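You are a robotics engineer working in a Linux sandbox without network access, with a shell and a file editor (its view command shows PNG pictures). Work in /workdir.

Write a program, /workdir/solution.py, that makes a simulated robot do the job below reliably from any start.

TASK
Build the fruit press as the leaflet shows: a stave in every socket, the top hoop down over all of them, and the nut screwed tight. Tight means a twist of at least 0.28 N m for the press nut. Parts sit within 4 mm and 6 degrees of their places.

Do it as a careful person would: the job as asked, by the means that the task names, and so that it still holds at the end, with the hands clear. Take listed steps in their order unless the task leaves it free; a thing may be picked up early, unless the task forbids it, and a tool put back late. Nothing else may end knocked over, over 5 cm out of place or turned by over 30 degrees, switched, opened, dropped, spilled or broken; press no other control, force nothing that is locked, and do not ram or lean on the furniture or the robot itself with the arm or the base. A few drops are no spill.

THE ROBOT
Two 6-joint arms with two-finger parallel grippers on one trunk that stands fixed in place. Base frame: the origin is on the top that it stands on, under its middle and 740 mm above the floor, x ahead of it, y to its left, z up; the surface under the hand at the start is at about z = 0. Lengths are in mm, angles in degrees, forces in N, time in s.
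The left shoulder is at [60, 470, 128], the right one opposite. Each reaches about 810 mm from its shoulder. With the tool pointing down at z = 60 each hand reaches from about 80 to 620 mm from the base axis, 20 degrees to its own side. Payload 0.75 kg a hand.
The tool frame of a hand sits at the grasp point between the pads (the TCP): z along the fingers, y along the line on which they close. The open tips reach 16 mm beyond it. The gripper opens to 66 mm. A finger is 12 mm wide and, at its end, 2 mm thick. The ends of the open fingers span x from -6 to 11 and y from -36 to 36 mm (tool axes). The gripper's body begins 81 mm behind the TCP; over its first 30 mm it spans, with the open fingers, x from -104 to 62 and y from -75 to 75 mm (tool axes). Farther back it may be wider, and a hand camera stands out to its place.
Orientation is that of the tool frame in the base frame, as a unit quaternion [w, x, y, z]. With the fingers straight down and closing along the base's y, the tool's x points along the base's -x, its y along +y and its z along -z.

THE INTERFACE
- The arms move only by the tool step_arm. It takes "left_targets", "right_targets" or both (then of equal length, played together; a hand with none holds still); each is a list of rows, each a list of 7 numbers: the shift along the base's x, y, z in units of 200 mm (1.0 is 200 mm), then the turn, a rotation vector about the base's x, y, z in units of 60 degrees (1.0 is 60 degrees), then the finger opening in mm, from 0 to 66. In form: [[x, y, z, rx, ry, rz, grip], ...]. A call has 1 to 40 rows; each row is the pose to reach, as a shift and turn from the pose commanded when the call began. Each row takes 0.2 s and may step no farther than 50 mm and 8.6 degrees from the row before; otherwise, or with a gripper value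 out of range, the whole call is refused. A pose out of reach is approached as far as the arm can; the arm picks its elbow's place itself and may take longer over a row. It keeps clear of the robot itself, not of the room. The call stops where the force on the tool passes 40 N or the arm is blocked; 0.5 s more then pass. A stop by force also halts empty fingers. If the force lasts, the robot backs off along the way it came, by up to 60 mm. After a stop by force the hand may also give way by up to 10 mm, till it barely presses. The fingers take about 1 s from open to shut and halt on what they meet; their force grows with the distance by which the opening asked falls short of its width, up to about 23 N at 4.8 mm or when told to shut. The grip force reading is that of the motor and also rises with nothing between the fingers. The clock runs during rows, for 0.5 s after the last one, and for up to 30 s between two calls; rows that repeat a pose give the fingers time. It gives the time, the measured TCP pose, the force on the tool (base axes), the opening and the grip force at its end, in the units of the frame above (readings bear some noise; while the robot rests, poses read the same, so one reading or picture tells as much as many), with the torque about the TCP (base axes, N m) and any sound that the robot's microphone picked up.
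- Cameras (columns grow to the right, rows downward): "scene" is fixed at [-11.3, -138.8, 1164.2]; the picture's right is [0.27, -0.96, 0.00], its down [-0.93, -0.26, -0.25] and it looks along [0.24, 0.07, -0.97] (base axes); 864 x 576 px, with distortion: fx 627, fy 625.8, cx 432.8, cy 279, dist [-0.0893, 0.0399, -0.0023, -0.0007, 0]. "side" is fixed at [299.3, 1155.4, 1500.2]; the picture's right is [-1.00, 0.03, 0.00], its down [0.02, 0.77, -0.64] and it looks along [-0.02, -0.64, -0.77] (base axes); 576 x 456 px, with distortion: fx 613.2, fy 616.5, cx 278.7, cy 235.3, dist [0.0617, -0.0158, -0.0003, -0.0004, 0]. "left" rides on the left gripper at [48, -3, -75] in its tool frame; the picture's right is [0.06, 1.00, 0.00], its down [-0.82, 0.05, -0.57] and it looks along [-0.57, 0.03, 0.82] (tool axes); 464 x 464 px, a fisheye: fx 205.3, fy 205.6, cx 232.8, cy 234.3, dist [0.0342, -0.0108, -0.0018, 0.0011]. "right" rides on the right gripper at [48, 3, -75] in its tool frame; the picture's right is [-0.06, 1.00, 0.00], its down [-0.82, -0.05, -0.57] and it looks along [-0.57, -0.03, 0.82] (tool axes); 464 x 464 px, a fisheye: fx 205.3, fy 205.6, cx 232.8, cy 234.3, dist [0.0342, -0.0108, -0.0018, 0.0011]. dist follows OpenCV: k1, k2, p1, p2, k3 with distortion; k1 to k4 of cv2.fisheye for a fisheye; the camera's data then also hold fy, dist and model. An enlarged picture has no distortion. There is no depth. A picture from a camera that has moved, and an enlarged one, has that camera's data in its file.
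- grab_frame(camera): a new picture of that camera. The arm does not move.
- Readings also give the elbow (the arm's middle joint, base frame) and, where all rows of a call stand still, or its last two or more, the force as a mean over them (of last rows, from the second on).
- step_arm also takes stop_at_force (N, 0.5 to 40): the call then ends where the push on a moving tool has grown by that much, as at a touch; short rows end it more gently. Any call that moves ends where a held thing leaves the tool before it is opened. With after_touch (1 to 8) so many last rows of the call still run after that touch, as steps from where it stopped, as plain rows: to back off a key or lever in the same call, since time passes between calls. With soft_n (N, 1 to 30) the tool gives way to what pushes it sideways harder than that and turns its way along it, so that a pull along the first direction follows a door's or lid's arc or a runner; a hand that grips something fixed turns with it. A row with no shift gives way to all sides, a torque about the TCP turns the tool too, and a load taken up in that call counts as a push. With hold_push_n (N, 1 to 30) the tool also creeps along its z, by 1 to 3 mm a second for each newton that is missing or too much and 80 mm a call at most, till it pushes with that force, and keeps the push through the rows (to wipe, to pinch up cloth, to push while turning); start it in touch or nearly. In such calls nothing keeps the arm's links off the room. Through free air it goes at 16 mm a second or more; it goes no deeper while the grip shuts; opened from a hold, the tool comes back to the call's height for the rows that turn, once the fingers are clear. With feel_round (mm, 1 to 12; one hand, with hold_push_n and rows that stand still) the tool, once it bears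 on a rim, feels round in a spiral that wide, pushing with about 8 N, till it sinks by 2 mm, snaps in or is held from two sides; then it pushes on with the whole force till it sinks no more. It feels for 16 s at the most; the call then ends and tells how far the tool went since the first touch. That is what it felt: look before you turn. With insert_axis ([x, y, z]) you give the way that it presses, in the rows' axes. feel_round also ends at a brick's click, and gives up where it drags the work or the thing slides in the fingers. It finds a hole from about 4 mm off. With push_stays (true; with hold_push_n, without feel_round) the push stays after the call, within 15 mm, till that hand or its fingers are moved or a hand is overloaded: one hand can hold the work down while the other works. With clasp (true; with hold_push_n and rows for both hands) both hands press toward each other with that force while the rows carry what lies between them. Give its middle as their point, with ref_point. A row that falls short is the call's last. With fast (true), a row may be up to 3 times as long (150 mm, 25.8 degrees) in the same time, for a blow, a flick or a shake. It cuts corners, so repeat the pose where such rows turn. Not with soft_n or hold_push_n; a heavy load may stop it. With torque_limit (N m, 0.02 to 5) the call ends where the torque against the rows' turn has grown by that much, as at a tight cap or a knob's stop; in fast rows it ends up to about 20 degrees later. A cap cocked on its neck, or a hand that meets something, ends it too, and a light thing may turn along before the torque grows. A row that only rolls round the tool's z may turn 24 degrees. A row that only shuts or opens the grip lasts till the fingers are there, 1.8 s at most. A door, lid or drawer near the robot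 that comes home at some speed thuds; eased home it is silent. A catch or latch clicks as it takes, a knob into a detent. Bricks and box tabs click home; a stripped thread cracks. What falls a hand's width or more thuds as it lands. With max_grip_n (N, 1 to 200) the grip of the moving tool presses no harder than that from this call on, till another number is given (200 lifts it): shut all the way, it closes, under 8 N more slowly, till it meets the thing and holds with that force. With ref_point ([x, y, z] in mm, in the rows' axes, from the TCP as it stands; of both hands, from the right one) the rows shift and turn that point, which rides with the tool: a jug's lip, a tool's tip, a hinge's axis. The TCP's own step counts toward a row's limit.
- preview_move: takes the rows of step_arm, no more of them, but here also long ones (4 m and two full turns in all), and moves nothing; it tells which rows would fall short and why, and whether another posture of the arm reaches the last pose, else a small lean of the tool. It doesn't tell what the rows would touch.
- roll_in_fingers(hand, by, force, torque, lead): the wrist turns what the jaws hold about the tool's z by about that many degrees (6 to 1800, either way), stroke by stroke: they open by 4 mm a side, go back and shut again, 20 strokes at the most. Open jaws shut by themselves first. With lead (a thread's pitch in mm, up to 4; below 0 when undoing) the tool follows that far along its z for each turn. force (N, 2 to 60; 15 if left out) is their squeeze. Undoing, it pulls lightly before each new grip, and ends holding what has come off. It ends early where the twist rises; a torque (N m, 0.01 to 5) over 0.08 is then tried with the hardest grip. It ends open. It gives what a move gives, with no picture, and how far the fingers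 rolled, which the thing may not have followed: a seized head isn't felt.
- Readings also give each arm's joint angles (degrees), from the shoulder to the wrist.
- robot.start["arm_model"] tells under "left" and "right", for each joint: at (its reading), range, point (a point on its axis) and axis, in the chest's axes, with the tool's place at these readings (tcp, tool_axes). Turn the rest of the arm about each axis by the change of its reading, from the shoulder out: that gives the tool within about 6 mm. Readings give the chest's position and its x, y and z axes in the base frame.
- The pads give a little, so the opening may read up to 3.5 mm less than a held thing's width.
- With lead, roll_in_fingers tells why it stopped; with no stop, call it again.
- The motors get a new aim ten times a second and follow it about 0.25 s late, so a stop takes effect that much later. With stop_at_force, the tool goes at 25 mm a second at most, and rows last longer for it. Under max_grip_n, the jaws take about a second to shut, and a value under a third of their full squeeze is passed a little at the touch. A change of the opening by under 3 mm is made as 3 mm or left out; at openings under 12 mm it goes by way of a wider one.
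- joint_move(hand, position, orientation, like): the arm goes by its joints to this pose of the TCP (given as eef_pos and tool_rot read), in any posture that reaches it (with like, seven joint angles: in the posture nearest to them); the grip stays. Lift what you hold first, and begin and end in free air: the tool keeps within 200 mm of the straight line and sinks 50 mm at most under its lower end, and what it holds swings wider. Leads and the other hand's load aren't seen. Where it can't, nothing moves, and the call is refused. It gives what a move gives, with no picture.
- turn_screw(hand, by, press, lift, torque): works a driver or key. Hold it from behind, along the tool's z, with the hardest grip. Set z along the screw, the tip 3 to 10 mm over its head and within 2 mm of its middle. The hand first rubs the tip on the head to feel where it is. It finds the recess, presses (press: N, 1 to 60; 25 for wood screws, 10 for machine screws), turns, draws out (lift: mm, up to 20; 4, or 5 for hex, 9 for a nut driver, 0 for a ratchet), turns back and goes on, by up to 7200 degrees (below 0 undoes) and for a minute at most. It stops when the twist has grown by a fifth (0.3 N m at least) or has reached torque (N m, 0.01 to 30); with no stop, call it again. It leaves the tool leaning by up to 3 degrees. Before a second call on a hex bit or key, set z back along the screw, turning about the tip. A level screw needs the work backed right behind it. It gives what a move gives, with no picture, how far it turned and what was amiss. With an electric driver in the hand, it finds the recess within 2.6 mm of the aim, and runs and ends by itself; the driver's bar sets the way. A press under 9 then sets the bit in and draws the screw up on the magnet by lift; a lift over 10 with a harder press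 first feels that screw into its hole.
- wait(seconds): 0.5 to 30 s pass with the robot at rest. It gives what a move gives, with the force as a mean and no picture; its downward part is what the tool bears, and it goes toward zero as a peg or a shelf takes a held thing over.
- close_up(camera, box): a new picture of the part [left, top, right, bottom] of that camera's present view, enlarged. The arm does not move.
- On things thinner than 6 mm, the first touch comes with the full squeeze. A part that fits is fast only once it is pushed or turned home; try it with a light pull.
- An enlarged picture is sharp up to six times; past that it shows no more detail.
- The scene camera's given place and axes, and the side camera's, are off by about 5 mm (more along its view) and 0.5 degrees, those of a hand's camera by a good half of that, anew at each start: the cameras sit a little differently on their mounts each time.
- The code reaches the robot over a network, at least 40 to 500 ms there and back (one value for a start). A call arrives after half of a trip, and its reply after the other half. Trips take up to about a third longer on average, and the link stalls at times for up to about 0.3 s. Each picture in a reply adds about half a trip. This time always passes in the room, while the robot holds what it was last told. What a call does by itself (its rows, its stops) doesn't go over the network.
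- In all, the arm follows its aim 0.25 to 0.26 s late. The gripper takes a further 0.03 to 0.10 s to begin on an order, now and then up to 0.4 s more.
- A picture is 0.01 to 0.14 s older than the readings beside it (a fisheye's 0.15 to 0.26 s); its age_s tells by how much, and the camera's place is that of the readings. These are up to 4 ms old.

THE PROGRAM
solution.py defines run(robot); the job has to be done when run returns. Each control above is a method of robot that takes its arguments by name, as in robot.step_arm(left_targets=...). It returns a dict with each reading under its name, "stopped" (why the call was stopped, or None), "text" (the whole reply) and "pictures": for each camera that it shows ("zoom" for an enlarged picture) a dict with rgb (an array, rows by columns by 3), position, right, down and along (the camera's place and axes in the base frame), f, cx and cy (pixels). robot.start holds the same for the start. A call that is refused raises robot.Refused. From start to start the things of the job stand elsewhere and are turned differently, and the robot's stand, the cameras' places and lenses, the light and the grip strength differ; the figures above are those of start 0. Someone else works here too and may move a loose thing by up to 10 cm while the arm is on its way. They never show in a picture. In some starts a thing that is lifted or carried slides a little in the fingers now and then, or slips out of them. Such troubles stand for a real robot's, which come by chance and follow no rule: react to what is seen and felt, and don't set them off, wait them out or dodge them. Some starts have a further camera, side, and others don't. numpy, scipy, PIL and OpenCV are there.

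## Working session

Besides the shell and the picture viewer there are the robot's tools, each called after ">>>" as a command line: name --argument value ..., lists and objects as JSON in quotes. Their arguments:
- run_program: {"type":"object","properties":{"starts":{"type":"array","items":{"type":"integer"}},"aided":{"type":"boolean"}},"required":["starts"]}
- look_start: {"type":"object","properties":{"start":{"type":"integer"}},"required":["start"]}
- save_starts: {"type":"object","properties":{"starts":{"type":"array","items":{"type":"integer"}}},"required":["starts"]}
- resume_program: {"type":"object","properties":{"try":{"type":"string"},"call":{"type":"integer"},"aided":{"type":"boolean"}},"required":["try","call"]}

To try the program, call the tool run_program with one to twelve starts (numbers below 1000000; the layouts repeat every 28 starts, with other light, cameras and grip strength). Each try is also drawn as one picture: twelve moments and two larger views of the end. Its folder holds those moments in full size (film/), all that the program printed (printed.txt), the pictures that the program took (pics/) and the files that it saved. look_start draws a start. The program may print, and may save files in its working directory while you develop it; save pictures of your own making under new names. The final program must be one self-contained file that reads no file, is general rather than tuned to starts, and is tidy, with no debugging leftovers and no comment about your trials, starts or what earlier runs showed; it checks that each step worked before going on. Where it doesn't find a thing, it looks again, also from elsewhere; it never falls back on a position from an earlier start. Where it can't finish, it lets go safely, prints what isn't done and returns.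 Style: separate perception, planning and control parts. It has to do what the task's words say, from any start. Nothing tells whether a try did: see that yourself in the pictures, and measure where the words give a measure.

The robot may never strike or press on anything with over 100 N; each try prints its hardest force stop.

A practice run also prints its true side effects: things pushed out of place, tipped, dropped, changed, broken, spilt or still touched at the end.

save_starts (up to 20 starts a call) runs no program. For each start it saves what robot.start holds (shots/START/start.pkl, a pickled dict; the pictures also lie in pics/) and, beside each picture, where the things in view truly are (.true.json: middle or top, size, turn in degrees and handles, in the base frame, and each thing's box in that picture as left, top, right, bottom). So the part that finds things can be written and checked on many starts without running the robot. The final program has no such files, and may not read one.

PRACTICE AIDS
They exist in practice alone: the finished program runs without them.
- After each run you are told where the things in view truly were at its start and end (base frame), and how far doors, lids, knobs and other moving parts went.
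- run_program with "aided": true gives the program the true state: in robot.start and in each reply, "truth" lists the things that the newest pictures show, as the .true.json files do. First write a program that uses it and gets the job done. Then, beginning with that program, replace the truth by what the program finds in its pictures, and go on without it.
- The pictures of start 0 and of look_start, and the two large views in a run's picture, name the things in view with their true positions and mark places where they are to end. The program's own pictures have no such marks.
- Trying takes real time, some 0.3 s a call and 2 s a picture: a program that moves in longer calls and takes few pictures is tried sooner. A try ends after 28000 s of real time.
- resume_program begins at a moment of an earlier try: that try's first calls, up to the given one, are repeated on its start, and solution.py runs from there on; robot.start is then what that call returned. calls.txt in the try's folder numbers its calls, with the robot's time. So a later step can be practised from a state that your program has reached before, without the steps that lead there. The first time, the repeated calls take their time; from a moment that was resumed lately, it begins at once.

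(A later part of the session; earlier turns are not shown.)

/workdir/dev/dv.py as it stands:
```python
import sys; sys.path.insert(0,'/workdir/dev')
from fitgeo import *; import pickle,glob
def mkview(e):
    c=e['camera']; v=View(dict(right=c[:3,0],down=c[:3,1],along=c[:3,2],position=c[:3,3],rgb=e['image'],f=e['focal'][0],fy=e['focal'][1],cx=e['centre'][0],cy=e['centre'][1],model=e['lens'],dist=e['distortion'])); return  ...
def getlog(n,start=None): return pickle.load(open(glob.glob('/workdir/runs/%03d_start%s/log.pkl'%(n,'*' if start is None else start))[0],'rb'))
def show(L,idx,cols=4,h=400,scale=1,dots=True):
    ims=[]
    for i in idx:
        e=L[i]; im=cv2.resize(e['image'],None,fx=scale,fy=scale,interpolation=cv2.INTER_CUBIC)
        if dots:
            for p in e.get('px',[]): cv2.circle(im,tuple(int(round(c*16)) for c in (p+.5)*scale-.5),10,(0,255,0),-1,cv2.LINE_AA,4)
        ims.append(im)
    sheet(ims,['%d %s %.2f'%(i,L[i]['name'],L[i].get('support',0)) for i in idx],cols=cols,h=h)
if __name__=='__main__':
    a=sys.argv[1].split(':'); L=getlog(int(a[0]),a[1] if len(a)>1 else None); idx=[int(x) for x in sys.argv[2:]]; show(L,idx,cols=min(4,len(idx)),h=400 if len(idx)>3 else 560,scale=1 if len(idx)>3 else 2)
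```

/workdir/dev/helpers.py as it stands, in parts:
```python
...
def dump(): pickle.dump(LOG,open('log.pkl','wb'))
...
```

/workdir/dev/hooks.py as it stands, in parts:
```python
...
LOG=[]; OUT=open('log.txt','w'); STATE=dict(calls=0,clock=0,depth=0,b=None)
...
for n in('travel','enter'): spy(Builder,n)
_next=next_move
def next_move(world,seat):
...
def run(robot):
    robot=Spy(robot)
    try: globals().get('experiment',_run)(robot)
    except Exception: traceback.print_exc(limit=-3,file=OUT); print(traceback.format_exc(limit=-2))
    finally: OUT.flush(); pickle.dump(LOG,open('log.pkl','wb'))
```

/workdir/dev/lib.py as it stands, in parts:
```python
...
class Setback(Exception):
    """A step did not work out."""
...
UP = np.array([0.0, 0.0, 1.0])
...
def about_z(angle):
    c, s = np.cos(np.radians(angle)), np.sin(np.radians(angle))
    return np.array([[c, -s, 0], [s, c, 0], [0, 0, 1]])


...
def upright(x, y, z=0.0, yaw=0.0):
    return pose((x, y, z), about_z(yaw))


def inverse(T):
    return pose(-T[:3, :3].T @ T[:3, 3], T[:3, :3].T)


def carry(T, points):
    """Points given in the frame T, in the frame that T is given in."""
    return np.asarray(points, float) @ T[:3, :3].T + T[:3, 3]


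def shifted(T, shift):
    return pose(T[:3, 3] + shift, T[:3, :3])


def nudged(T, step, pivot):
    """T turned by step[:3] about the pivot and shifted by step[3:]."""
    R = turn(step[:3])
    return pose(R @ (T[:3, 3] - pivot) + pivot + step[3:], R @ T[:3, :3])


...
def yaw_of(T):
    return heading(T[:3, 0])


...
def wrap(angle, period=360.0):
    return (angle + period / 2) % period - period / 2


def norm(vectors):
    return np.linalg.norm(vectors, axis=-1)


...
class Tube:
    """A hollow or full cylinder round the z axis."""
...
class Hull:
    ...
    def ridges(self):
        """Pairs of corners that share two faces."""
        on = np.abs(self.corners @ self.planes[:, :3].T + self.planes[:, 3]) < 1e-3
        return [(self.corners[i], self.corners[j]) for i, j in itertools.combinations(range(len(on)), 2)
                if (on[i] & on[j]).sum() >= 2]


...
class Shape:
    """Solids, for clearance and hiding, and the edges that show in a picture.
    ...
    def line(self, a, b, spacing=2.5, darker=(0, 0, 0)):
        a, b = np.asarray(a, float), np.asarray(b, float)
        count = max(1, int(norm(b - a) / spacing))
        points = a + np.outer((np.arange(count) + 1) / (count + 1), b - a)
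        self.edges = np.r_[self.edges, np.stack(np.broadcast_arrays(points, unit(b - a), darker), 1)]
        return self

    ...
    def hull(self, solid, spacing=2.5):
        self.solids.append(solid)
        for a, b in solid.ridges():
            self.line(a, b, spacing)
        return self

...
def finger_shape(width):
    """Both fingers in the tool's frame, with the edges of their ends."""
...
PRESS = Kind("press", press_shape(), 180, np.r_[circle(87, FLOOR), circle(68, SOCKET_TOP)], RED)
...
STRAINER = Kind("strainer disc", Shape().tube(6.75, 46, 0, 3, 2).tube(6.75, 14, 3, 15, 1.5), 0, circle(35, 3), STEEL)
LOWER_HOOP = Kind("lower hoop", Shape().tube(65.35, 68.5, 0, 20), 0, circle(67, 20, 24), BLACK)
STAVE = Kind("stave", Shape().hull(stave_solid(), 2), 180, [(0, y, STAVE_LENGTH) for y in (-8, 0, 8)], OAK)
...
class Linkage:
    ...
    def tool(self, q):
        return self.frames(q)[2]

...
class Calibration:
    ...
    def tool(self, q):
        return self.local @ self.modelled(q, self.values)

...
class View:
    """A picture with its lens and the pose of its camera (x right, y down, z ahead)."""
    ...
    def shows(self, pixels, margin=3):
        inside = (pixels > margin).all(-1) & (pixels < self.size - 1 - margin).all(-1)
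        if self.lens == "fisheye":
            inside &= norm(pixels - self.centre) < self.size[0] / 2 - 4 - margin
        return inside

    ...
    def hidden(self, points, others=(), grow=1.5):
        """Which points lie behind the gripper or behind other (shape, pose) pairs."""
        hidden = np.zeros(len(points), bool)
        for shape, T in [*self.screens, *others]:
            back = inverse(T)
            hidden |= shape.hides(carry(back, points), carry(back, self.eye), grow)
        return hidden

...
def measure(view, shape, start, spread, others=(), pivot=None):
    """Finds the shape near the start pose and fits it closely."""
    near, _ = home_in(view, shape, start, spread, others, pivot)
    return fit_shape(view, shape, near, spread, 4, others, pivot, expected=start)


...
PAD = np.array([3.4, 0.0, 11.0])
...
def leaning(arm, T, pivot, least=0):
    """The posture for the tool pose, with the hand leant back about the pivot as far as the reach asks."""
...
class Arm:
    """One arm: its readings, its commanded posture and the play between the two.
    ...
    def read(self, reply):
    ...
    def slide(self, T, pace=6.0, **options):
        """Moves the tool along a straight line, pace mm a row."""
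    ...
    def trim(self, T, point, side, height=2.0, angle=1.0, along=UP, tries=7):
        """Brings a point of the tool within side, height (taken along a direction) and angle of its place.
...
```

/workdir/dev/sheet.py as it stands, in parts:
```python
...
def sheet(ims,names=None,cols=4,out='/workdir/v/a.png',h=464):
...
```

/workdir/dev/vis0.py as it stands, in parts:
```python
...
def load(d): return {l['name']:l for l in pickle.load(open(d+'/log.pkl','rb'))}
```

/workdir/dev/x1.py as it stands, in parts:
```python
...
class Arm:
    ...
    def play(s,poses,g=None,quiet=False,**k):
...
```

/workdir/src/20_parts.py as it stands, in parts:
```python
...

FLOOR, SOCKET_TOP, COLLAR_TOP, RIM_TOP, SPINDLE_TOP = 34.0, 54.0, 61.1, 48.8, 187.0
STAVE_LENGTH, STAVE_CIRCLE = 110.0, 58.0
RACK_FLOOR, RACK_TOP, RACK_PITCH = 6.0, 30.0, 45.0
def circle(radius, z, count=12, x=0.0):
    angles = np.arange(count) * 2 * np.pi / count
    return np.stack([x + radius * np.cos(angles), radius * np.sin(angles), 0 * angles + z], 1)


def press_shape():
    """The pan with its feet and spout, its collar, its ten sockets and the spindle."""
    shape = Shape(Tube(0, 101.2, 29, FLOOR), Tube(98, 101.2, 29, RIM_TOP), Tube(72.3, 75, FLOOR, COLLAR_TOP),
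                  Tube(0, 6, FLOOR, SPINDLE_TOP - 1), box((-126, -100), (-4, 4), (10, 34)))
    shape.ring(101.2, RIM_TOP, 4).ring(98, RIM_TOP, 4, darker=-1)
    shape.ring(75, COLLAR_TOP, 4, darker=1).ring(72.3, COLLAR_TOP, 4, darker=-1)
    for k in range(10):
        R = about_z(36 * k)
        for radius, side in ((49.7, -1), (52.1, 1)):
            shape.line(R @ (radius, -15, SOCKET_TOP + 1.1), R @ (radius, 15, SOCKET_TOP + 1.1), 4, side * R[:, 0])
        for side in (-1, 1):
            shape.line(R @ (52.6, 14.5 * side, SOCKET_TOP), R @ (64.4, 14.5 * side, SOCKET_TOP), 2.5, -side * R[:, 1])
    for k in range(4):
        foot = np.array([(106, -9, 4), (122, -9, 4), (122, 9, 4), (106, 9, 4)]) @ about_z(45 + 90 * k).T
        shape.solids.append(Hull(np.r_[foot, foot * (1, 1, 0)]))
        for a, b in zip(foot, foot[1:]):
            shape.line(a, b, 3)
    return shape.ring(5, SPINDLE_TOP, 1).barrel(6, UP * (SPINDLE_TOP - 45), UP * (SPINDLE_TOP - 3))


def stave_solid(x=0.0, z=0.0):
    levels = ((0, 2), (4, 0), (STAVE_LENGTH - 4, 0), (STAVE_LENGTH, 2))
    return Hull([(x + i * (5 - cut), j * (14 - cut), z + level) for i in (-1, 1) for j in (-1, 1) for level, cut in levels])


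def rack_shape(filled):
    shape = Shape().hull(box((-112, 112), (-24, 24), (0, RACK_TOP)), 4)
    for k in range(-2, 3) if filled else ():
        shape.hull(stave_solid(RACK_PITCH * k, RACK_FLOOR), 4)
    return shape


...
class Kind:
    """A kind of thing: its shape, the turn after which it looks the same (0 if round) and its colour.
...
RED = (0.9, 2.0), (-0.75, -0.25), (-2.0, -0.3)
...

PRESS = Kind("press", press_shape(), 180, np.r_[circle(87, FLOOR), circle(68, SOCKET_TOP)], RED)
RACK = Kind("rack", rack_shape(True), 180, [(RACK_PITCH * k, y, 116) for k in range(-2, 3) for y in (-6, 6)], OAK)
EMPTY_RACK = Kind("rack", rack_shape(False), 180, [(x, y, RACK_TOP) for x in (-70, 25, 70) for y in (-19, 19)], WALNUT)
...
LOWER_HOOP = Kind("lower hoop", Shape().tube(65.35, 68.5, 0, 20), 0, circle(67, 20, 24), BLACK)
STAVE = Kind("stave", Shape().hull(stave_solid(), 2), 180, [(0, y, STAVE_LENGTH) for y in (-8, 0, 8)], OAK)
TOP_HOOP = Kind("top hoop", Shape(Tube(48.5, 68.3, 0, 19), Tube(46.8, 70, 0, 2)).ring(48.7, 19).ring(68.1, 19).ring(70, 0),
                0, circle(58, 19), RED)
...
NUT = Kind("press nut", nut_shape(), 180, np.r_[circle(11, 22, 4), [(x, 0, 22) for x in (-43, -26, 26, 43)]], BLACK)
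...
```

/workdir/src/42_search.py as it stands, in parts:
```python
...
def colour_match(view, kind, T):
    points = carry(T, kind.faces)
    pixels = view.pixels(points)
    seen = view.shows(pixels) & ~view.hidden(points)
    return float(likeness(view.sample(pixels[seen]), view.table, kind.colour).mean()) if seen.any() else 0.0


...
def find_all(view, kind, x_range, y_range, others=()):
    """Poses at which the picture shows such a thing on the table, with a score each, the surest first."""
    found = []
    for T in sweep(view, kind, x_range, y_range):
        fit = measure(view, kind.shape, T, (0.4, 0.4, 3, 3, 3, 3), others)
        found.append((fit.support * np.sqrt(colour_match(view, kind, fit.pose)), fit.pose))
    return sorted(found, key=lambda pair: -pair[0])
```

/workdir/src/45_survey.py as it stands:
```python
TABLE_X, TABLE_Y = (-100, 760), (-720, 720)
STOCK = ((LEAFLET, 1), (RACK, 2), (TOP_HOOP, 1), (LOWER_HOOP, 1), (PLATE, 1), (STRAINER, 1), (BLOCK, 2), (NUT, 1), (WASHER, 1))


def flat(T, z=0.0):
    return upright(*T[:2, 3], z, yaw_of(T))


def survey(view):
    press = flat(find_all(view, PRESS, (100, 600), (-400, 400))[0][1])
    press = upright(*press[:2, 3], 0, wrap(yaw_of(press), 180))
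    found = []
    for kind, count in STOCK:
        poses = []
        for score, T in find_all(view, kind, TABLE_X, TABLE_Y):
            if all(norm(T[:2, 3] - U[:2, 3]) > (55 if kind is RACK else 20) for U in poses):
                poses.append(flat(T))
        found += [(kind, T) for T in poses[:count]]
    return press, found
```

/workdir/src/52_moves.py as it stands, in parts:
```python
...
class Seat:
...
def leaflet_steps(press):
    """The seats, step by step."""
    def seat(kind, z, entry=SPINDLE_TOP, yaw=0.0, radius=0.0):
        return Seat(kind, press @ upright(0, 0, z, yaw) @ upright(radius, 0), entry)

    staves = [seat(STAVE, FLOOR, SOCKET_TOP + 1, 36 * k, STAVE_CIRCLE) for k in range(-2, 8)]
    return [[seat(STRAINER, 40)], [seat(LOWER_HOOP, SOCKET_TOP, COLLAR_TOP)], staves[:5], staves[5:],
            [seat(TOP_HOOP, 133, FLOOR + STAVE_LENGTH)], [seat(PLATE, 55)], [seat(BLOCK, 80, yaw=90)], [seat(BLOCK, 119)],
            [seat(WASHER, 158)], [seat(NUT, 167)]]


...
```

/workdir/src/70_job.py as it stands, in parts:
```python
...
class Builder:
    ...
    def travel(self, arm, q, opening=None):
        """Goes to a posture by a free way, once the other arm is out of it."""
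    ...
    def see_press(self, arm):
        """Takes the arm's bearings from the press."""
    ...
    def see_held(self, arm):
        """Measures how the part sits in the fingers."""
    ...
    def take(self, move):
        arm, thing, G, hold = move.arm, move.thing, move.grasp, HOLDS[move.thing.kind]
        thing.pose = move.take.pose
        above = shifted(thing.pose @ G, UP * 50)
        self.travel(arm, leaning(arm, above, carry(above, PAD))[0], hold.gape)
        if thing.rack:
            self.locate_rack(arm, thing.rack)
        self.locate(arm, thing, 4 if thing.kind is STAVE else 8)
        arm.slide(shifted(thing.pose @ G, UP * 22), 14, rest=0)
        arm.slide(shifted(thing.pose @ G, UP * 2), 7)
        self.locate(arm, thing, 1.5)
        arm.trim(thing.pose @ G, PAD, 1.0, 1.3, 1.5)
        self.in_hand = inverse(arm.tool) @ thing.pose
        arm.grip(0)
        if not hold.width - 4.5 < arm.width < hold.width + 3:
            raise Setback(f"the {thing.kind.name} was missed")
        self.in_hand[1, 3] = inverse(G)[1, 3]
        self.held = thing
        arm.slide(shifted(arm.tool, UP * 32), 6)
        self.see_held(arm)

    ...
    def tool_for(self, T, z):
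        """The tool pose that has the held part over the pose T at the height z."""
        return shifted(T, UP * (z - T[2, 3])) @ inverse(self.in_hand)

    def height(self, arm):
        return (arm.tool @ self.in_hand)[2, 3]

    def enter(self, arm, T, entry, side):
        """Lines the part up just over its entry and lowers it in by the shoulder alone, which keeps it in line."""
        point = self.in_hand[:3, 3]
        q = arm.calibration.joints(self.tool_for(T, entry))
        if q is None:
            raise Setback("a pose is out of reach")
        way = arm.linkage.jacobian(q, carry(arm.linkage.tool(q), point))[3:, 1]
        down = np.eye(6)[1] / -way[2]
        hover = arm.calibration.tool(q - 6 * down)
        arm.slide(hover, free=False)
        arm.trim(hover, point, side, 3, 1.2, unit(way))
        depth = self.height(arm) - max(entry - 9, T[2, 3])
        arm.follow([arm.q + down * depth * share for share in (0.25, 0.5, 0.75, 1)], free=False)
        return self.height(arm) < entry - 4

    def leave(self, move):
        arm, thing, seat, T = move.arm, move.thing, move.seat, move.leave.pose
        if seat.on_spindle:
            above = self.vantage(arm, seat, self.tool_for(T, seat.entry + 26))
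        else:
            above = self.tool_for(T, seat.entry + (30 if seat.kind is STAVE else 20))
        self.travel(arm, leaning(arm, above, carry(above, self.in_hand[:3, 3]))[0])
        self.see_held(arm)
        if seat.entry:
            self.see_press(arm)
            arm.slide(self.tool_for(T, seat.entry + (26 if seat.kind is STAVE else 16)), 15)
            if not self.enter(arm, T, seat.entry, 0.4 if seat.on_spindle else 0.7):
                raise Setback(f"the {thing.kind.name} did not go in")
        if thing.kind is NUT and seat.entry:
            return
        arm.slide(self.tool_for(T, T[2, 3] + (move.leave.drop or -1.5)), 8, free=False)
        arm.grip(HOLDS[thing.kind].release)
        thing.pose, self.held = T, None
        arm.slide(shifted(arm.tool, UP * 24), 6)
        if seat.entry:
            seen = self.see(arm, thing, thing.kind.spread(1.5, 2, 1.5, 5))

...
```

View /workdir/v/a.png

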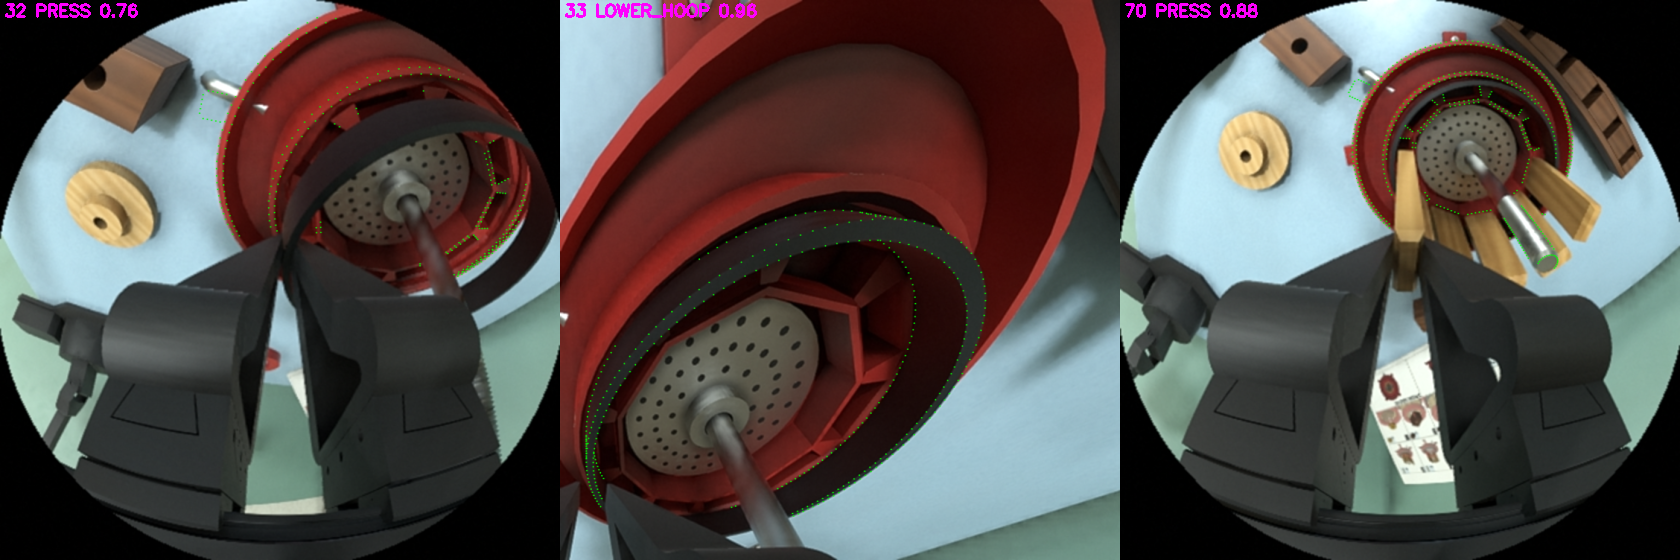

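```bash
cd /workdir/dev; cat > fit6.py <<'E'
from dv import *
L=getlog(11)
def refit(i,shape,T,spread,others=()):
    e=L[i]; v=mkview(e); v.screens=[(finger_shape(e['width']),U) for U in e['screens']]; return v,measure(v,shape,T,spread,others)
P=L[70]['start']@upright(0,0,0,36)
for i in(33,39,45,51,57,64,70):
    e=L[i]; oth=[(getattr(lib,n).shape,T) for n,T in e['others']]
    if i==33: oth.append((LOWER_HOOP.shape,e['pose']))
    v,f=refit(i,PRESS.shape,(e['pose']@upright(0,0,0,36)) if i!=33 else P,(1,1,1,3,3,4),oth); Q=f.pose; line='%d press %.2f n%d'%(i,f.support,f.count)
    o2=[o for o in oth if o[0] is not LOWER_HOOP.shape]+[(PRESS.shape,Q)]
    _,g=refit(i,LOWER_HOOP.shape,shifted(Q,UP*58),(.1,.1,.01,1,1,4),o2); line+=' hoop %.2f %s'%(g.support,(inverse(Q)@g.pose)[:3,3])
    o2=[o for o in oth if o[0] is not STRAINER.shape]+[(Shape(*PRESS.shape.solids[1:]),Q)]
    _,g=refit(i,STRAINER.shape,shifted(Q,UP*37),(.1,.1,.01,.3,.3,4),o2); line+=' strainer %.2f %s'%(g.support,(inverse(Q)@g.pose)[:3,3])
    print(line)
v=mkview(L[33]); im=(255*(v.image/255)**.55).astype(np.uint8); v2=mkview(getlog(10)[35]); im2=(255*(v2.image/255)**.6).astype(np.uint8)
sheet([im[180:400,200:420],im2[0:230,200:430],im2[0:230,30:260]],cols=3,h=600)
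E
python3 fit6.py
```

```text
33 press 0.94 n139 hoop 0.96 [-0.88  0.37 56.6 ] strainer 0.87 [-0.97  0.64 34.36]
39 press 0.91 n312 hoop 0.88 [-0.24 -1.33 57.2 ] strainer 0.94 [-0.48 -0.56 34.98]
45 press 0.89 n488 hoop 0.95 [ 1.85  0.01 57.99] strainer 0.98 [ 0.73  0.4  35.57]
51 press 0.92 n507 hoop 0.84 [ 0.08 -1.48 57.93] strainer 0.99 [-0.82 -0.2  35.6 ]
57 press 0.92 n498 hoop 0.94 [ 2.02 -0.1  58.12] strainer 0.96 [ 0.49  0.78 35.73]
64 press 0.89 n461 hoop 0.94 [ 1.47  0.42 58.36] strainer 0.98 [-0.01  0.98 35.7 ]
70 press 0.86 n431 hoop 0.87 [-0.17 -0.88 58.36] strainer 0.99 [-0.72  0.2  35.38]
```

View /workdir/v/a.png

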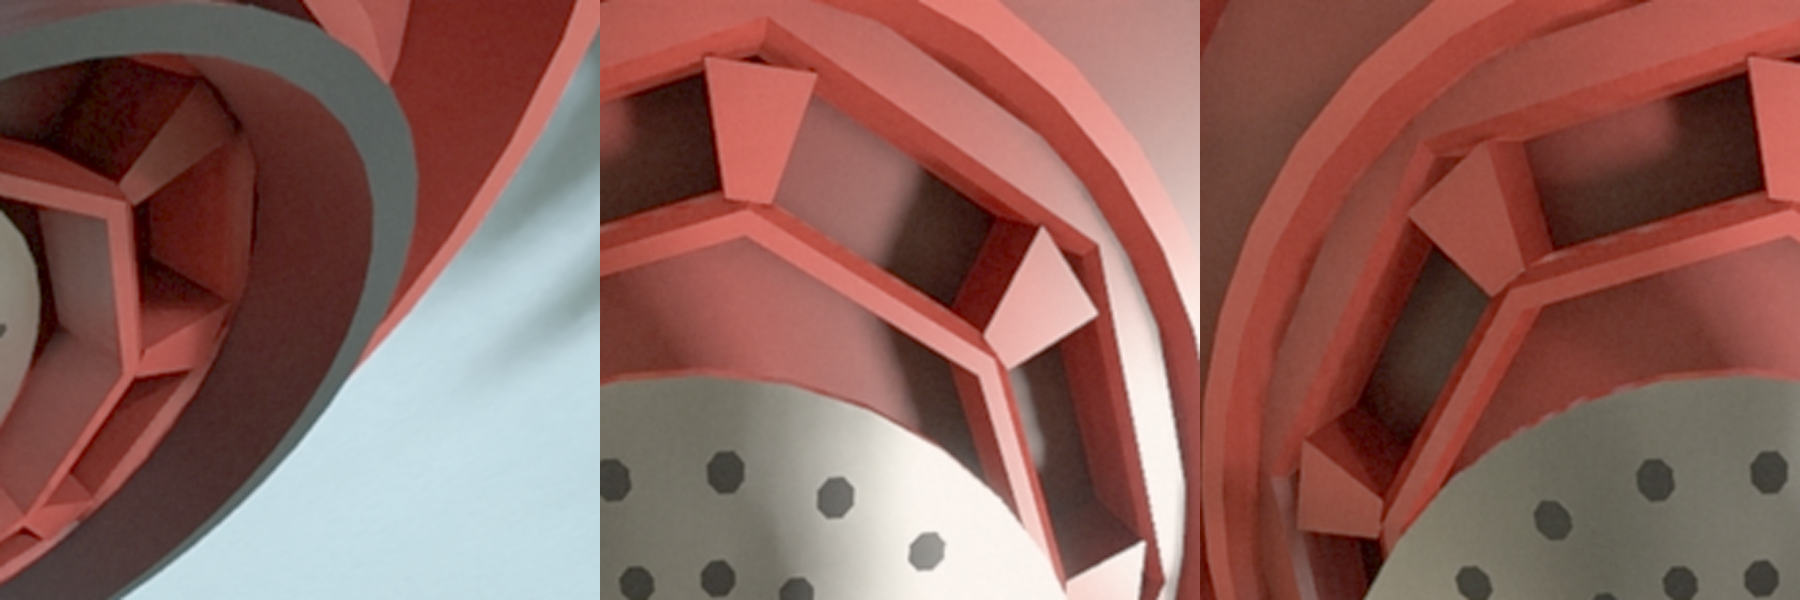

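```bash
cd /workdir/dev; cat > fit7.py <<'E'
from dv import *
L=getlog(11); rng=np.random.default_rng(0)
idx=[i for i,e in enumerate(L) if e['name']=='STAVE' and e['spread'][0]==3]
for i in idx:
    e=L[i]; v=mkview(e); tool=e['screens'][0]; v.screens=[(finger_shape(e['width']),tool)]; H=inverse(tool)@e['pose']; B=[]
    for k in range(6):
        T=nudged(e['pose'],rng.normal(size=6)*[1,1,1,.7,.7,1],e['pivot']); f=measure(v,STAVE.shape,T,e['spread'],pivot=e['pivot']); B.append(carry(inverse(tool)@f.pose,[(0,0,0),(0,0,110)]).ravel())
    print(i,'%.2f'%e['support'],carry(H,[(0,0,0),(0,0,110)]).ravel(),np.std(B,0))
show(L,[62,63,68,69],cols=4,h=464)
E
python3 fit7.py
```

```text
37 0.87 [66.96  0.24 85.09 -4.57  0.51  1.53] [0.03 0.05 0.11 0.08 0.05 0.2 ]
38 0.98 [67.28  0.55 86.73 -3.13  0.3   2.22] [1.3  0.04 0.55 0.16 0.03 0.74]
43 0.98 [ 35.89  -0.47 103.89  -0.57  -0.1    0.11] [0.04 0.   0.02 0.01 0.   0.03]
44 0.97 [ 35.9   -0.46 104.05  -0.7   -0.11   0.32] [0.25 0.01 0.09 0.03 0.   0.05]
49 0.99 [ 21.35   0.11 107.38   2.43  -0.09  -0.98] [0.03 0.   0.33 0.08 0.01 0.31]
50 0.95 [ 23.87  -0.32 109.07   2.84   0.     1.1 ] [0.39 0.02 0.09 0.06 0.02 0.17]
55 0.94 [ 19.84   0.03 107.99   1.23  -0.36  -0.43] [0.35 0.02 0.65 0.25 0.03 0.67]
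56 0.96 [ 19.41  -0.16 107.46   1.51  -0.36  -1.08] [0.37 0.01 0.17 0.09 0.03 0.24]
62 1.00 [ 19.74  -0.19 108.61   1.    -0.13   0.22] [2.05 0.01 0.28 0.45 0.01 0.24]
63 0.99 [ 19.81  -0.32 108.2    1.21  -0.16  -0.22] [0.3  0.01 0.08 0.05 0.01 0.13]
68 1.00 [ 21.02  -0.98 107.58   2.63   0.1   -0.87] [0.41 0.04 0.07 0.01 0.   0.02]
69 0.96 [ 20.95  -0.81 106.79   2.97  -0.04  -1.72] [0.36 0.02 0.15 0.09 0.02 0.22]
```

View /workdir/v/a.png

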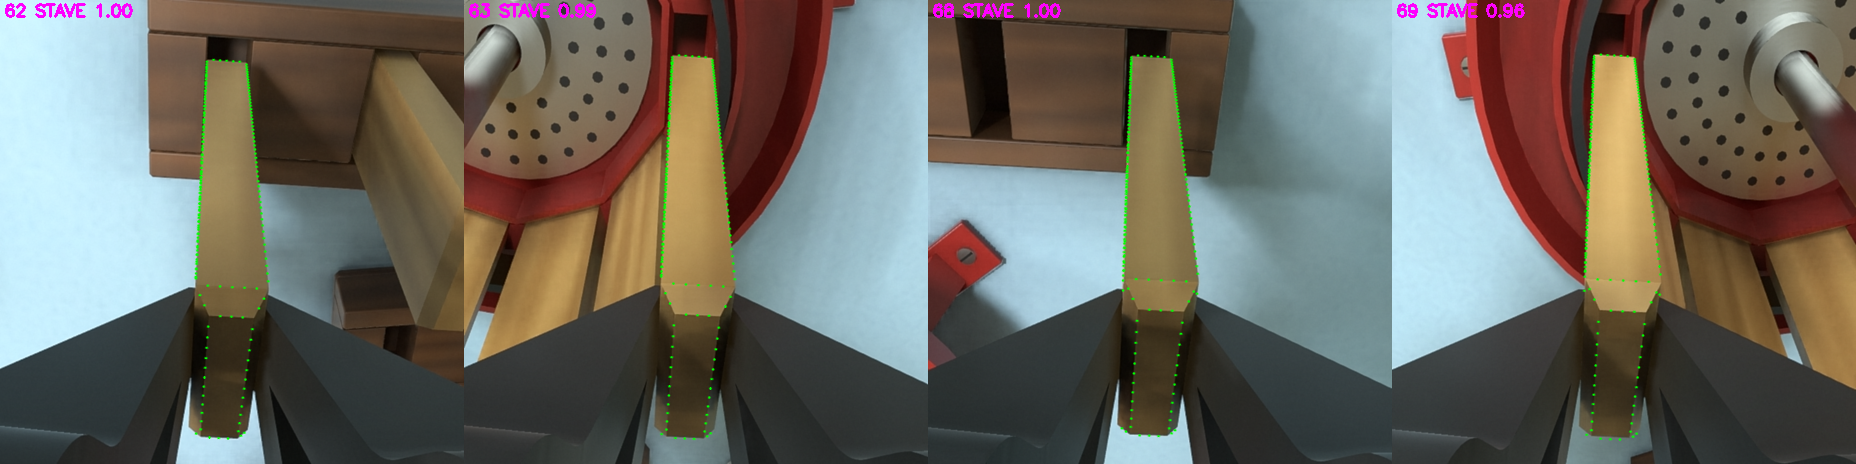

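```bash
cd /workdir; python3 - <<'E'
p='/workdir/src/20_parts.py'; s=open(p).read()
s=s.replace("34.0, 54.0, 61.1, 48.8, 187.0","40.0, 59.0, 66.1, 53.8, 192.0").replace("110.0, 58.0","110.0, 57.6")
s=s.replace("Tube(0, 101.2, 29, FLOOR), Tube(98, 101.2, 29, RIM_TOP)","Tube(0, 101.2, 35, FLOOR), Tube(98, 101.2, 35, RIM_TOP)").replace("(10, 34)))","(15, 42)))")
s=s.replace('''def rack_shape(''','''def stave_shape():
    """Its short edges tell as much as its long ones, so they get as many samples."""
    shape = Shape(stave_solid())
    for a, b in shape.solids[0].ridges():
        shape.line(a, b, max(0.6, norm(b - a) / 20))
    return shape


def rack_shape(''')
s=s.replace("Shape().hull(stave_solid(), 2)","stave_shape()")
s=s.replace('PRESS = Kind("press", press_shape(), 180,','PRESS = Kind("press", press_shape(), 36,')
s=s.replace('''RACK = Kind("rack", rack_shape(True)''','''FEET = Kind("press", PRESS.shape, 90, np.r_[circle(119, 4, 4), circle(106, 4, 4)] @ about_z(45).T, RED)
RACK = Kind("rack", rack_shape(True)''',1)
open(p,'w').write(s)
p='/workdir/src/45_survey.py'; s=open(p).read()
s=s.replace('''    press = upright(*press[:2, 3], 0, wrap(yaw_of(press), 180))
''','''    press = max((press @ upright(0, 0, 0, 36 * k) for k in range(5)), key=lambda T: colour_match(view, FEET, T))
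    press = upright(*press[:2, 3], 0, wrap(yaw_of(press), 180))
''')
open(p,'w').write(s)
p='/workdir/src/42_search.py'; s=open(p).read()
s=s.replace("seen = view.shows(pixels) & ~view.hidden(points)\n","seen = view.shows(pixels) & ~view.hidden(points) & ~view.hidden(points, [(kind.shape, T)], -2)\n")
open(p,'w').write(s)
p='/workdir/src/52_moves.py'; s=open(p).read()
s=s.replace("SOCKET_TOP + 1, 36 * k","SOCKET_TOP + 2, 36 * k")
s=s.replace("[[seat(STRAINER, 40)], [seat(LOWER_HOOP, SOCKET_TOP, COLLAR_TOP)]","[[seat(STRAINER, FLOOR)], [seat(LOWER_HOOP, 62, COLLAR_TOP + 1)]").replace("seat(TOP_HOOP, 133,","seat(TOP_HOOP, 139,")
open(p,'w').write(s)
p='/workdir/src/70_job.py'; s=open(p).read()
a=s.index("        self.travel(arm, leaning(arm, above, carry(above, self.in_hand"); b=s.index("        if thing.kind is NUT and seat.entry")
s=s[:a]+'''        for attempt in range(5):
            self.travel(arm, leaning(arm, above, carry(above, self.in_hand[:3, 3]))[0]) if attempt == 0 else arm.slide(above)
            self.see_held(arm)
            if not seat.entry:
                break
            self.see_press(arm)
            arm.slide(self.tool_for(T, seat.entry + (24 if seat.kind is STAVE else 16)), 15)
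            if self.enter(arm, T, seat.entry, 0.4 if seat.on_spindle else 0.7):
                break
            arm.slide(shifted(arm.tool, UP * 12))
            above = arm.calibration.tool(leaning(arm, above, carry(above, self.in_hand[:3, 3]))[0])
        else:
            raise Setback(f"the {thing.kind.name} did not go in")
'''+s[b:]
s=s.replace("return self.height(arm) < entry - 4","return self.height(arm) < max(entry - 5, T[2, 3] + 2.5)")
s=s.replace("arm.trim(thing.pose @ G, PAD, 1.0, 1.3, 1.5)","arm.trim(thing.pose @ G, PAD, 1.4, 1.5, 2)")
open(p,'w').write(s)
p='/workdir/dev/hooks.py'; s=open(p).read()
s=s.replace("_next=next_move","""_follow=Arm.follow; MOVES=[]
def follow(self,path,*a,**k):
    q,u=self.q.copy(),self.command.copy(); r=_follow(self,path,*a,**k); MOVES.append((self.hand,len(path),k.get('free',True),q,u,path[-1],self.q.copy(),self.command.copy(),self.play.copy(),STATE['clock'])); return r
Arm.follow=follow
_next=next_move""").replace("pickle.dump(LOG,open('log.pkl','wb'))","pickle.dump(LOG,open('log.pkl','wb')); pickle.dump(MOVES,open('moves.pkl','wb'))")
open(p,'w').write(s)
E
python3 dev/build.py dev/hooks.py
cd dev; python3 - <<'E'
from fitgeo import *; import pickle
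for s in range(28):
    v=View(pickle.load(open('/workdir/shots/%d/start.pkl'%s,'rb'))['pictures']['scene']); P=flat(find_all(v,PRESS,(100,600),(-400,400))[0][1])
    c=sorted([(round(colour_match(v,FEET,P@upright(0,0,0,36*k)),2),round(wrap(yaw_of(P)+36*k,180),1)) for k in range(5)])[::-1]; print(s,[tuple(map(float,x)) for x in c[:2]],end='; ')
E
```

```text
0 [(0.57, -0.0), (0.14, -36.0)]; 1 [(0.57, -0.1), (0.12, 35.9)]; 2 [(0.67, 0.4), (0.07, -35.6)]; 3 [(0.51, -0.1), (0.0, 71.9)]; 4 [(0.58, 0.5), (0.14, -35.5)]; 5 [(0.29, 88.2), (0.0, 52.2)]; 6 [(0.27, 0.4), (0.14, -35.6)]; 7 [(0.67, 0.2), (0.0, 72.2)]; 8 [(0.57, -0.3), (0.0, 71.7)]; 9 [(0.55, 0.1), (0.14, -35.9)]; 10 [(0.66, 0.3), (0.14, 72.3)]; 11 [(0.49, 0.5), (0.01, 72.5)]; 12 [(0.68, -0.1), (0.29, 35.9)]; 13 [(0.61, -0.3), (0.0, 71.7)]; 14 [(0.41, 0.3), (0.21, -71.7)]; 15 [(0.67, 0.4), (0.07, 36.4)]; 16 [(0.51, -0.0), (0.14, -36.0)]; 17 [(0.5, 0.5), (0.1, -35.5)]; 18 [(0.15, -0.3), (0.01, 35.7)]; 19 [(0.45, 0.3), (0.14, -71.7)]; 20 [(0.67, -0.1), (0.14, 35.9)]; 21 [(0.67, -0.1), (0.04, -36.1)]; 22 [(0.57, 0.1), (0.0, 72.1)]; 23 [(0.62, -0.6), (0.14, 71.4)]; 24 [(0.56, 0.0), (0.13, -36.0)]; 25 [(0.57, 0.0), (0.15, -36.0)]; 26 [(0.67, -0.8), (0.14, -36.8)]; 27 [(0.68, 0.7), (0.14, 36.7)]; 
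```

>>> run_program --starts '[0]'

```text
start 0: the program ran to its end; ended at 977 s after 451 calls; force stops 0; side effects: fp nut is still touched; fp nut does not stay where it was left; picture: runs/012_start0/film.png
truly, at the start (base frame, mm): strainer disc middle [209.0, -312.0, 8.0], turned 72.0 degrees; lower hoop middle [566.0, 356.0, 10.0], turned -77.0 degrees; top hoop middle [383.0, -408.0, 10.0], turned 129.0 degrees; oak stave middle [266.0, 167.0, 61.0], turned 6.0 degrees; oak stave middle [311.0, 171.0, 61.0], turned 6.0 degrees; oak stave middle [356.0, 176.0, 61.0], turned 6.0 degrees; oak stave middle [401.0, 180.0, 61.0], turned 6.0 degrees; oak stave middle [446.0, 185.0, 61.0], turned 6.0 degrees; oak stave middle [197.0, 261.0, 61.0], turned -3.0 degrees; oak stave middle [242.0, 258.0, 61.0], turned -3.0 degrees; oak stave middle [287.0, 256.0, 61.0], turned -3.0 degrees; oak stave middle [331.0, 254.0, 61.0], turned -3.0 degrees; oak stave middle [376.0, 251.0, 61.0], turned -3.0 degrees; press plate middle [133.0, -102.0, 13.0], turned 142.0 degrees; press block middle [136.0, 21.0, 20.0], turned -13.0 degrees; press block middle [462.0, -159.0, 20.0], turned -115.0 degrees
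truly, at the end (base frame, mm): strainer disc middle [310.0, 31.0, 48.0], turned 99.0 degrees; lower hoop middle [310.0, 30.0, 72.0], turned -125.0 degrees; top hoop middle [310.0, 30.0, 144.0], turned 158.0 degrees; oak stave middle [328.0, -25.0, 95.0], turned -72.0 degrees; oak stave middle [357.0, -4.0, 95.0], turned -36.0 degrees; oak stave middle [368.0, 30.0, 95.0], turned 0.0 degrees; oak stave middle [357.0, 64.0, 95.0], turned 36.0 degrees; oak stave middle [292.0, -26.0, 95.0], turned 72.0 degrees; oak stave middle [328.0, 85.0, 95.0], turned 72.0 degrees; oak stave middle [264.0, -4.0, 95.0], turned 36.0 degrees; oak stave middle [252.0, 30.0, 95.0], turned 0.0 degrees; oak stave middle [263.0, 64.0, 95.0], turned -36.0 degrees; oak stave middle [293.0, 85.0, 95.0], turned 108.0 degrees; press plate middle [310.0, 31.0, 68.0], turned 174.0 degrees; press block middle [310.0, 30.0, 100.0], turned -91.0 degrees; press block middle [309.0, 31.0, 139.0], turned 179.0 degrees
```

```bash
cd /workdir; grep -E "enter|!" runs/012_start0/log.txt | cut -c1-100; awk '/MOVE top hoop/{f=1} f' runs/012_start0/log.txt | grep -v "slide=" | cut -c1-130
```

```text
  enter=True r [  0.1   0.3 185.9] lean 0.3 w27.3 c42 t112 +6 
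  enter=True l [-0.6  1.3 61.5] lean 0.8 w2.8 c72 t178 +9 
  enter=True r [ 17.6 -55.1  52.5] lean 0.7 w9.1 c100 t240 +9 
  enter=True l [ 46.4 -32.3  44.8] lean 1.4 w9.1 c121 t289 +2 
  enter=True l [57.7  2.5 49.2] lean 1.1 w9.1 c140 t327 +2 
  enter=True l [46.6 35.7 50.1] lean 1.4 w9.1 c165 t373 +7 
  enter=True l [18.  56.  50.7] lean 1.1 w9.1 c184 t412 +2 
  enter=True l [-18.9 -54.5  52.4] lean 0.5 w9.1 c209 t461 +8 
  enter=True l [-47.4 -33.2  53.6] lean 0.7 w9.1 c227 t502 +2 
  enter=False l [-56.   -1.5  62.2] lean 0.8 w9.1 c248 t545 +4 
  enter=True l [-57.9   0.7  52.8] lean 0.5 w9.1 c257 t560 +4 
  enter=True l [-47.1  35.5  50.2] lean 1.2 w9.1 c281 t608 +6 
  enter=True l [-20.4  56.1  49.9] lean 1.2 w9.1 c302 t652 +3 
  enter=True r [ -0.5   1.  138.8] lean 0.9 w19.9 c323 t699 +2 
  enter=True l [  1.6  -0.1 181.8] lean 1.0 w40.9 c352 t766 +9 
  enter=True l [  1.6  -0.4 178.7] lean 1.1 w39.2 c376 t817 +8 
  enter=True r [  0.5   2.3 178.7] lean 1.3 w39.5 c402 t874 +9 
  enter=True l [  0.3   0.7 180.1] lean 1.6 w37.1 c428 t929 +8 
  enter=True l [  0.2  -0.1 185.8] lean 0.5 w31.5 c451 t977 +6 
MOVE top hoop right tilt 10 cost 2.1 drop 0  from [ 382.4 -415.6    0. ] to [  0.   0. 139.] (0.5s)
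  travel l [ -7.3 438.9 328.9] lean 2.3 w66.1 c307 t665 +1 
  travel r [  69.9 -498.2   70.6] lean 9.6 w45.8 c308 t669 +2 
    #98 TOP_HOOP 0.97 n252 [ 0.5 -0.2 -0.   5.2  3.5  3.3]
    #99 TOP_HOOP 0.99 n239 [ 0.1 -0.3  0.   1.1 -0.1  0.4]
  trim=True r [  79.  -493.9   22. ] lean 10.2 w45.8 c314 t678 +2 [ 0.3  0.2  0.2 -0.7 -0.5 -0.6]
  grip=True r [  78.5 -493.6   22. ] lean 10.1 w19.9 c315 t679 +1 
    #100 TOP_HOOP 1.00 n211 [-0.1 -0.3 -0.   0.3  0.7 -0.4]
  travel r [ -1.3   0.2 167. ] lean 0.3 w19.9 c318 t692 +1 
    #101 TOP_HOOP 0.99 n208 [-0.   0.1 -0.   0.   0.   0. ]
    #102 FEET 0.87 n209 [ 0.5 -0.1 -0.3  1.   1.3 -5.1]
  trim=True r [  0.1   0.  156.9] lean 0.7 w19.9 c322 t697 +0 [-0.1 -0.1 -0.1 -0.2 -0.2 -0.9]
  enter=True r [ -0.5   1.  138.8] lean 0.9 w19.9 c323 t699 +2 
  grip=True r [  0.3   2.  139.1] lean 0.3 w28.0 c325 t702 +1 
    #103 TOP_HOOP 0.96 n235 [-1.   0.6 -0.  -0.4 -0.  -5.5]
CHECKPOINT call 327
MOVE press plate left tilt 10 cost 4.5 drop 66  from [ 132.7 -110.     0. ] to [ 0.  0. 55.] (6.1s)
  travel r [  -2.4 -497.5  331.2] lean 2.4 w65.8 c328 t718 +1 
  travel l [-178.8 -134.    79.7] lean 9.7 w66.1 c329 t728 +2 
    #104 PLATE 0.88 n338 [ 0.3  0.6  0.   2.8  1.9 -1.2]
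    #105 PLATE 0.92 n317 [ 0.1  0.1  0.  -0.1  0.3  0.3]
  trim=True l [-176.  -133.3   31.9] lean 10.2 w66.1 c336 t737 +3 [ 0.2  0.3 -0.4 -0.3  0.2 -0.5]
  grip=True l [-176.7 -133.5   31.4] lean 10.3 w40.9 c337 t739 +1 
    #106 PLATE 0.91 n278 [ 0.1  0.2  0.  -0.1  0.6  0.7]
  travel l [  6.2 -62.2 222.7] lean 6.4 w40.9 c340 t748 +1 
    #107 PLATE 0.89 n271 [ 0. -0.  0.  0.  0.  0.]
    #108 FEET 0.71 n135 [-0.5 -1.2 -0.3  0.7 -0.1  4.7]
  trim=False l [  0.9   1.6 197. ] lean 0.9 w40.9 c351 t764 +7 [-0.1  0.4 -0.  -1.2 -0.9  0.9]
  enter=True l [  1.6  -0.1 181.8] lean 1.0 w40.9 c352 t766 +9 
  grip=True l [ -1.6   0.2 120.3] lean 0.3 w49.7 c354 t770 +1 
    #109 PLATE 0.97 n210 [ 0.4  1.1 -0.  -2.4  1.6 -3. ]
CHECKPOINT call 356
MOVE press block left tilt 10 cost 3.6 drop 30  from [134.2  13.6   0. ] to [ 0.  0. 80.] (0.9s)
  travel l [-177.   -11.7   91.9] lean 10.0 w65.8 c357 t782 +1 
    #110 BLOCK 0.90 n176 [ 0.2  1.3  1.5 -0.6  1.8 -0.4]
    #111 BLOCK 0.89 n174 [-0.  -0.1  0.   0.5 -0.3  0.7]
  trim=True l [-176.1   -9.1   43.3] lean 9.9 w65.8 c361 t786 +0 [ 0.1 -0.2  0.  -0.1  0.  -0.9]
  grip=True l [-176.1   -9.2   43.1] lean 9.8 w39.2 c362 t789 +1 
    #112 BLOCK 0.90 n152 [ 0.   0.1  0.1 -0.2  0.1  0.4]
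  travel l [ 48.8   2.  217.4] lean 3.7 w39.2 c365 t800 +1 
    #113 BLOCK 0.83 n141 [ 0.2  0.1  0.1  0.  -0.   0. ]
    #114 FEET 0.90 n243 [ 0.1 -0.1 -0.  -3.5  0.5 -1.2]
  trim=True l [ -0.6   1.  198.3] lean 0.5 w39.2 c375 t815 +6 [-0.1 -0.2  0.   0.3 -0.3 -0.4]
  enter=True l [  1.6  -0.4 178.7] lean 1.1 w39.2 c376 t817 +8 
  grip=True l [  1.1  -1.1 114. ] lean 1.0 w48.3 c378 t822 +1 
    #115 BLOCK 0.83 n118 [-0.1 -0.2  0.6  0.9  1.2  0.6]
CHECKPOINT call 380
MOVE press block right tilt 30 cost 6.8 drop 0  from [ 461.  -166.8    0. ] to [  0.   0. 119.] (0.2s)
  travel l [-12.6 439.2 328.6] lean 1.7 w66.1 c381 t832 +1 
  travel r [ 149.7 -192.8   95.3] lean 29.9 w65.8 c382 t837 +2 
    #116 BLOCK 0.95 n186 [-0.6  0.2 -0.   4.3  0.7  1.2]
    #117 BLOCK 0.91 n178 [-0.  -0.1 -0.   0.7 -0.3  1.1]
  trim=True r [ 153.3 -192.7   43.5] lean 30.3 w65.8 c386 t842 +0 [-0.3  0.1  0.3 -0.2  0.  -1.3]
  grip=True r [ 153.5 -193.5   42.5] lean 30.2 w39.5 c387 t845 +1 
    #118 BLOCK 0.86 n145 [ 0.3 -0.  -0.  -0.1  0.9  0.8]
  travel r [  0.3 -51.6 216.6] lean 0.4 w39.5 c390 t856 +1 
    #119 BLOCK 0.96 n162 [ 0.  -0.   0.  -0.1  0.   0. ]
    #120 FEET 0.90 n163 [ 0.1 -0.1  0.  -0.7 -0.6 -2. ]
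  trim=False r [ -0.2  -0.4 193.7] lean 0.2 w39.5 c401 t872 +7 [ 0.6  0.  -0.   0.  -0.2  4.3]
  enter=True r [  0.5   2.3 178.7] lean 1.3 w39.5 c402 t874 +9 
  grip=True r [  1.2   1.9 122.1] lean 0.6 w48.6 c404 t878 +1 
    #121 BLOCK 0.96 n119 [-0.4  0.1 -0.5 -0.3  1.1 -0.4]
CHECKPOINT call 406
MOVE washer left tilt 10 cost 2.4 drop 6  from [ 74.5 187.9   0. ] to [  0.   0. 158.] (0.5s)
  travel r [   0.5 -501.1  329.5] lean 1.9 w66.1 c407 t890 +1 
  travel l [-236.5  162.6   67.1] lean 10.0 w61.9 c408 t895 +2 
    #122 WASHER 0.98 n160 [-0.2  0.  -0.   1.8  0.2  4. ]
    #123 WASHER 0.98 n158 [-0.1  0.  -0.   0.2 -0.4  0.8]
  trim=True l [-234.9  163.2   17.5] lean 9.9 w61.9 c413 t902 +1 [-0.1 -0.1 -0.2 -0.4 -0.8  0.4]
  grip=True l [-235.   163.1   17.5] lean 9.9 w37.1 c414 t904 +1 
    #124 WASHER 1.00 n135 [0.  0.2 0.  0.  0.5 0.3]
  travel l [-43.3 -24.6 215.8] lean 0.2 w37.1 c417 t912 +1 
    #125 WASHER 0.99 n134 [ 0.  0.  0. -0.  0.  0.]
    #126 FEET 0.86 n243 [ 0.2 -0.4  0.4  1.1  0.3 -4.4]
  trim=True l [ -0.4   0.8 200. ] lean 1.0 w37.1 c427 t927 +6 [ 0.3  0.1  0.1  0.1 -0.2 -2.1]
  enter=True l [  0.3   0.7 180.1] lean 1.6 w37.1 c428 t929 +8 
  grip=True l [  0.5  -0.  165.1] lean 0.4 w46.2 c430 t932 +1 
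    #127 WASHER 0.97 n72 [ 0.1  0.4 -0.   0.7  0.3  0.5]
CHECKPOINT call 432
MOVE press nut left tilt 10 cost 2.6 drop 0  from [380.9 357.1   0. ] to [  0.   0. 167.] (0.1s)
  travel l [ 71.2 334.   74.6] lean 10.2 w60.2 c433 t944 +1 
    #128 NUT 0.92 n260 [-0.  -0.2  0.3  1.3  5.   3.7]
    #129 NUT 0.89 n239 [-0.  -0.1  0.   0.4  0.4  0.5]
  trim=True l [ 71.9 338.1  24. ] lean 9.7 w60.2 c438 t950 +1 [ 0.1 -0.3 -0.2  0.5  0.6  0.4]
  grip=True l [ 71.7 338.   24. ] lean 9.7 w31.5 c439 t952 +1 
    #130 NUT 0.94 n221 [ 0.1  0.  -0.1  0.2 -0.   0.5]
  travel l [ -0.  -49.2 216.7] lean 5.5 w31.5 c442 t962 +1 
    #131 NUT 0.91 n212 [ 0.   0.1 -0.  -0.   0.   0. ]
    #132 FEET 0.89 n233 [ 0.3  0.4 -0.5 -0.2 -0.  -4.8]
  trim=True l [ -0.    0.9 198.2] lean 1.1 w31.5 c450 t975 +4 [ 0.4 -0.   0.1 -0.3 -0.2 -0.2]
  enter=True l [  0.2  -0.1 185.8] lean 0.5 w31.5 c451 t977 +6 
```

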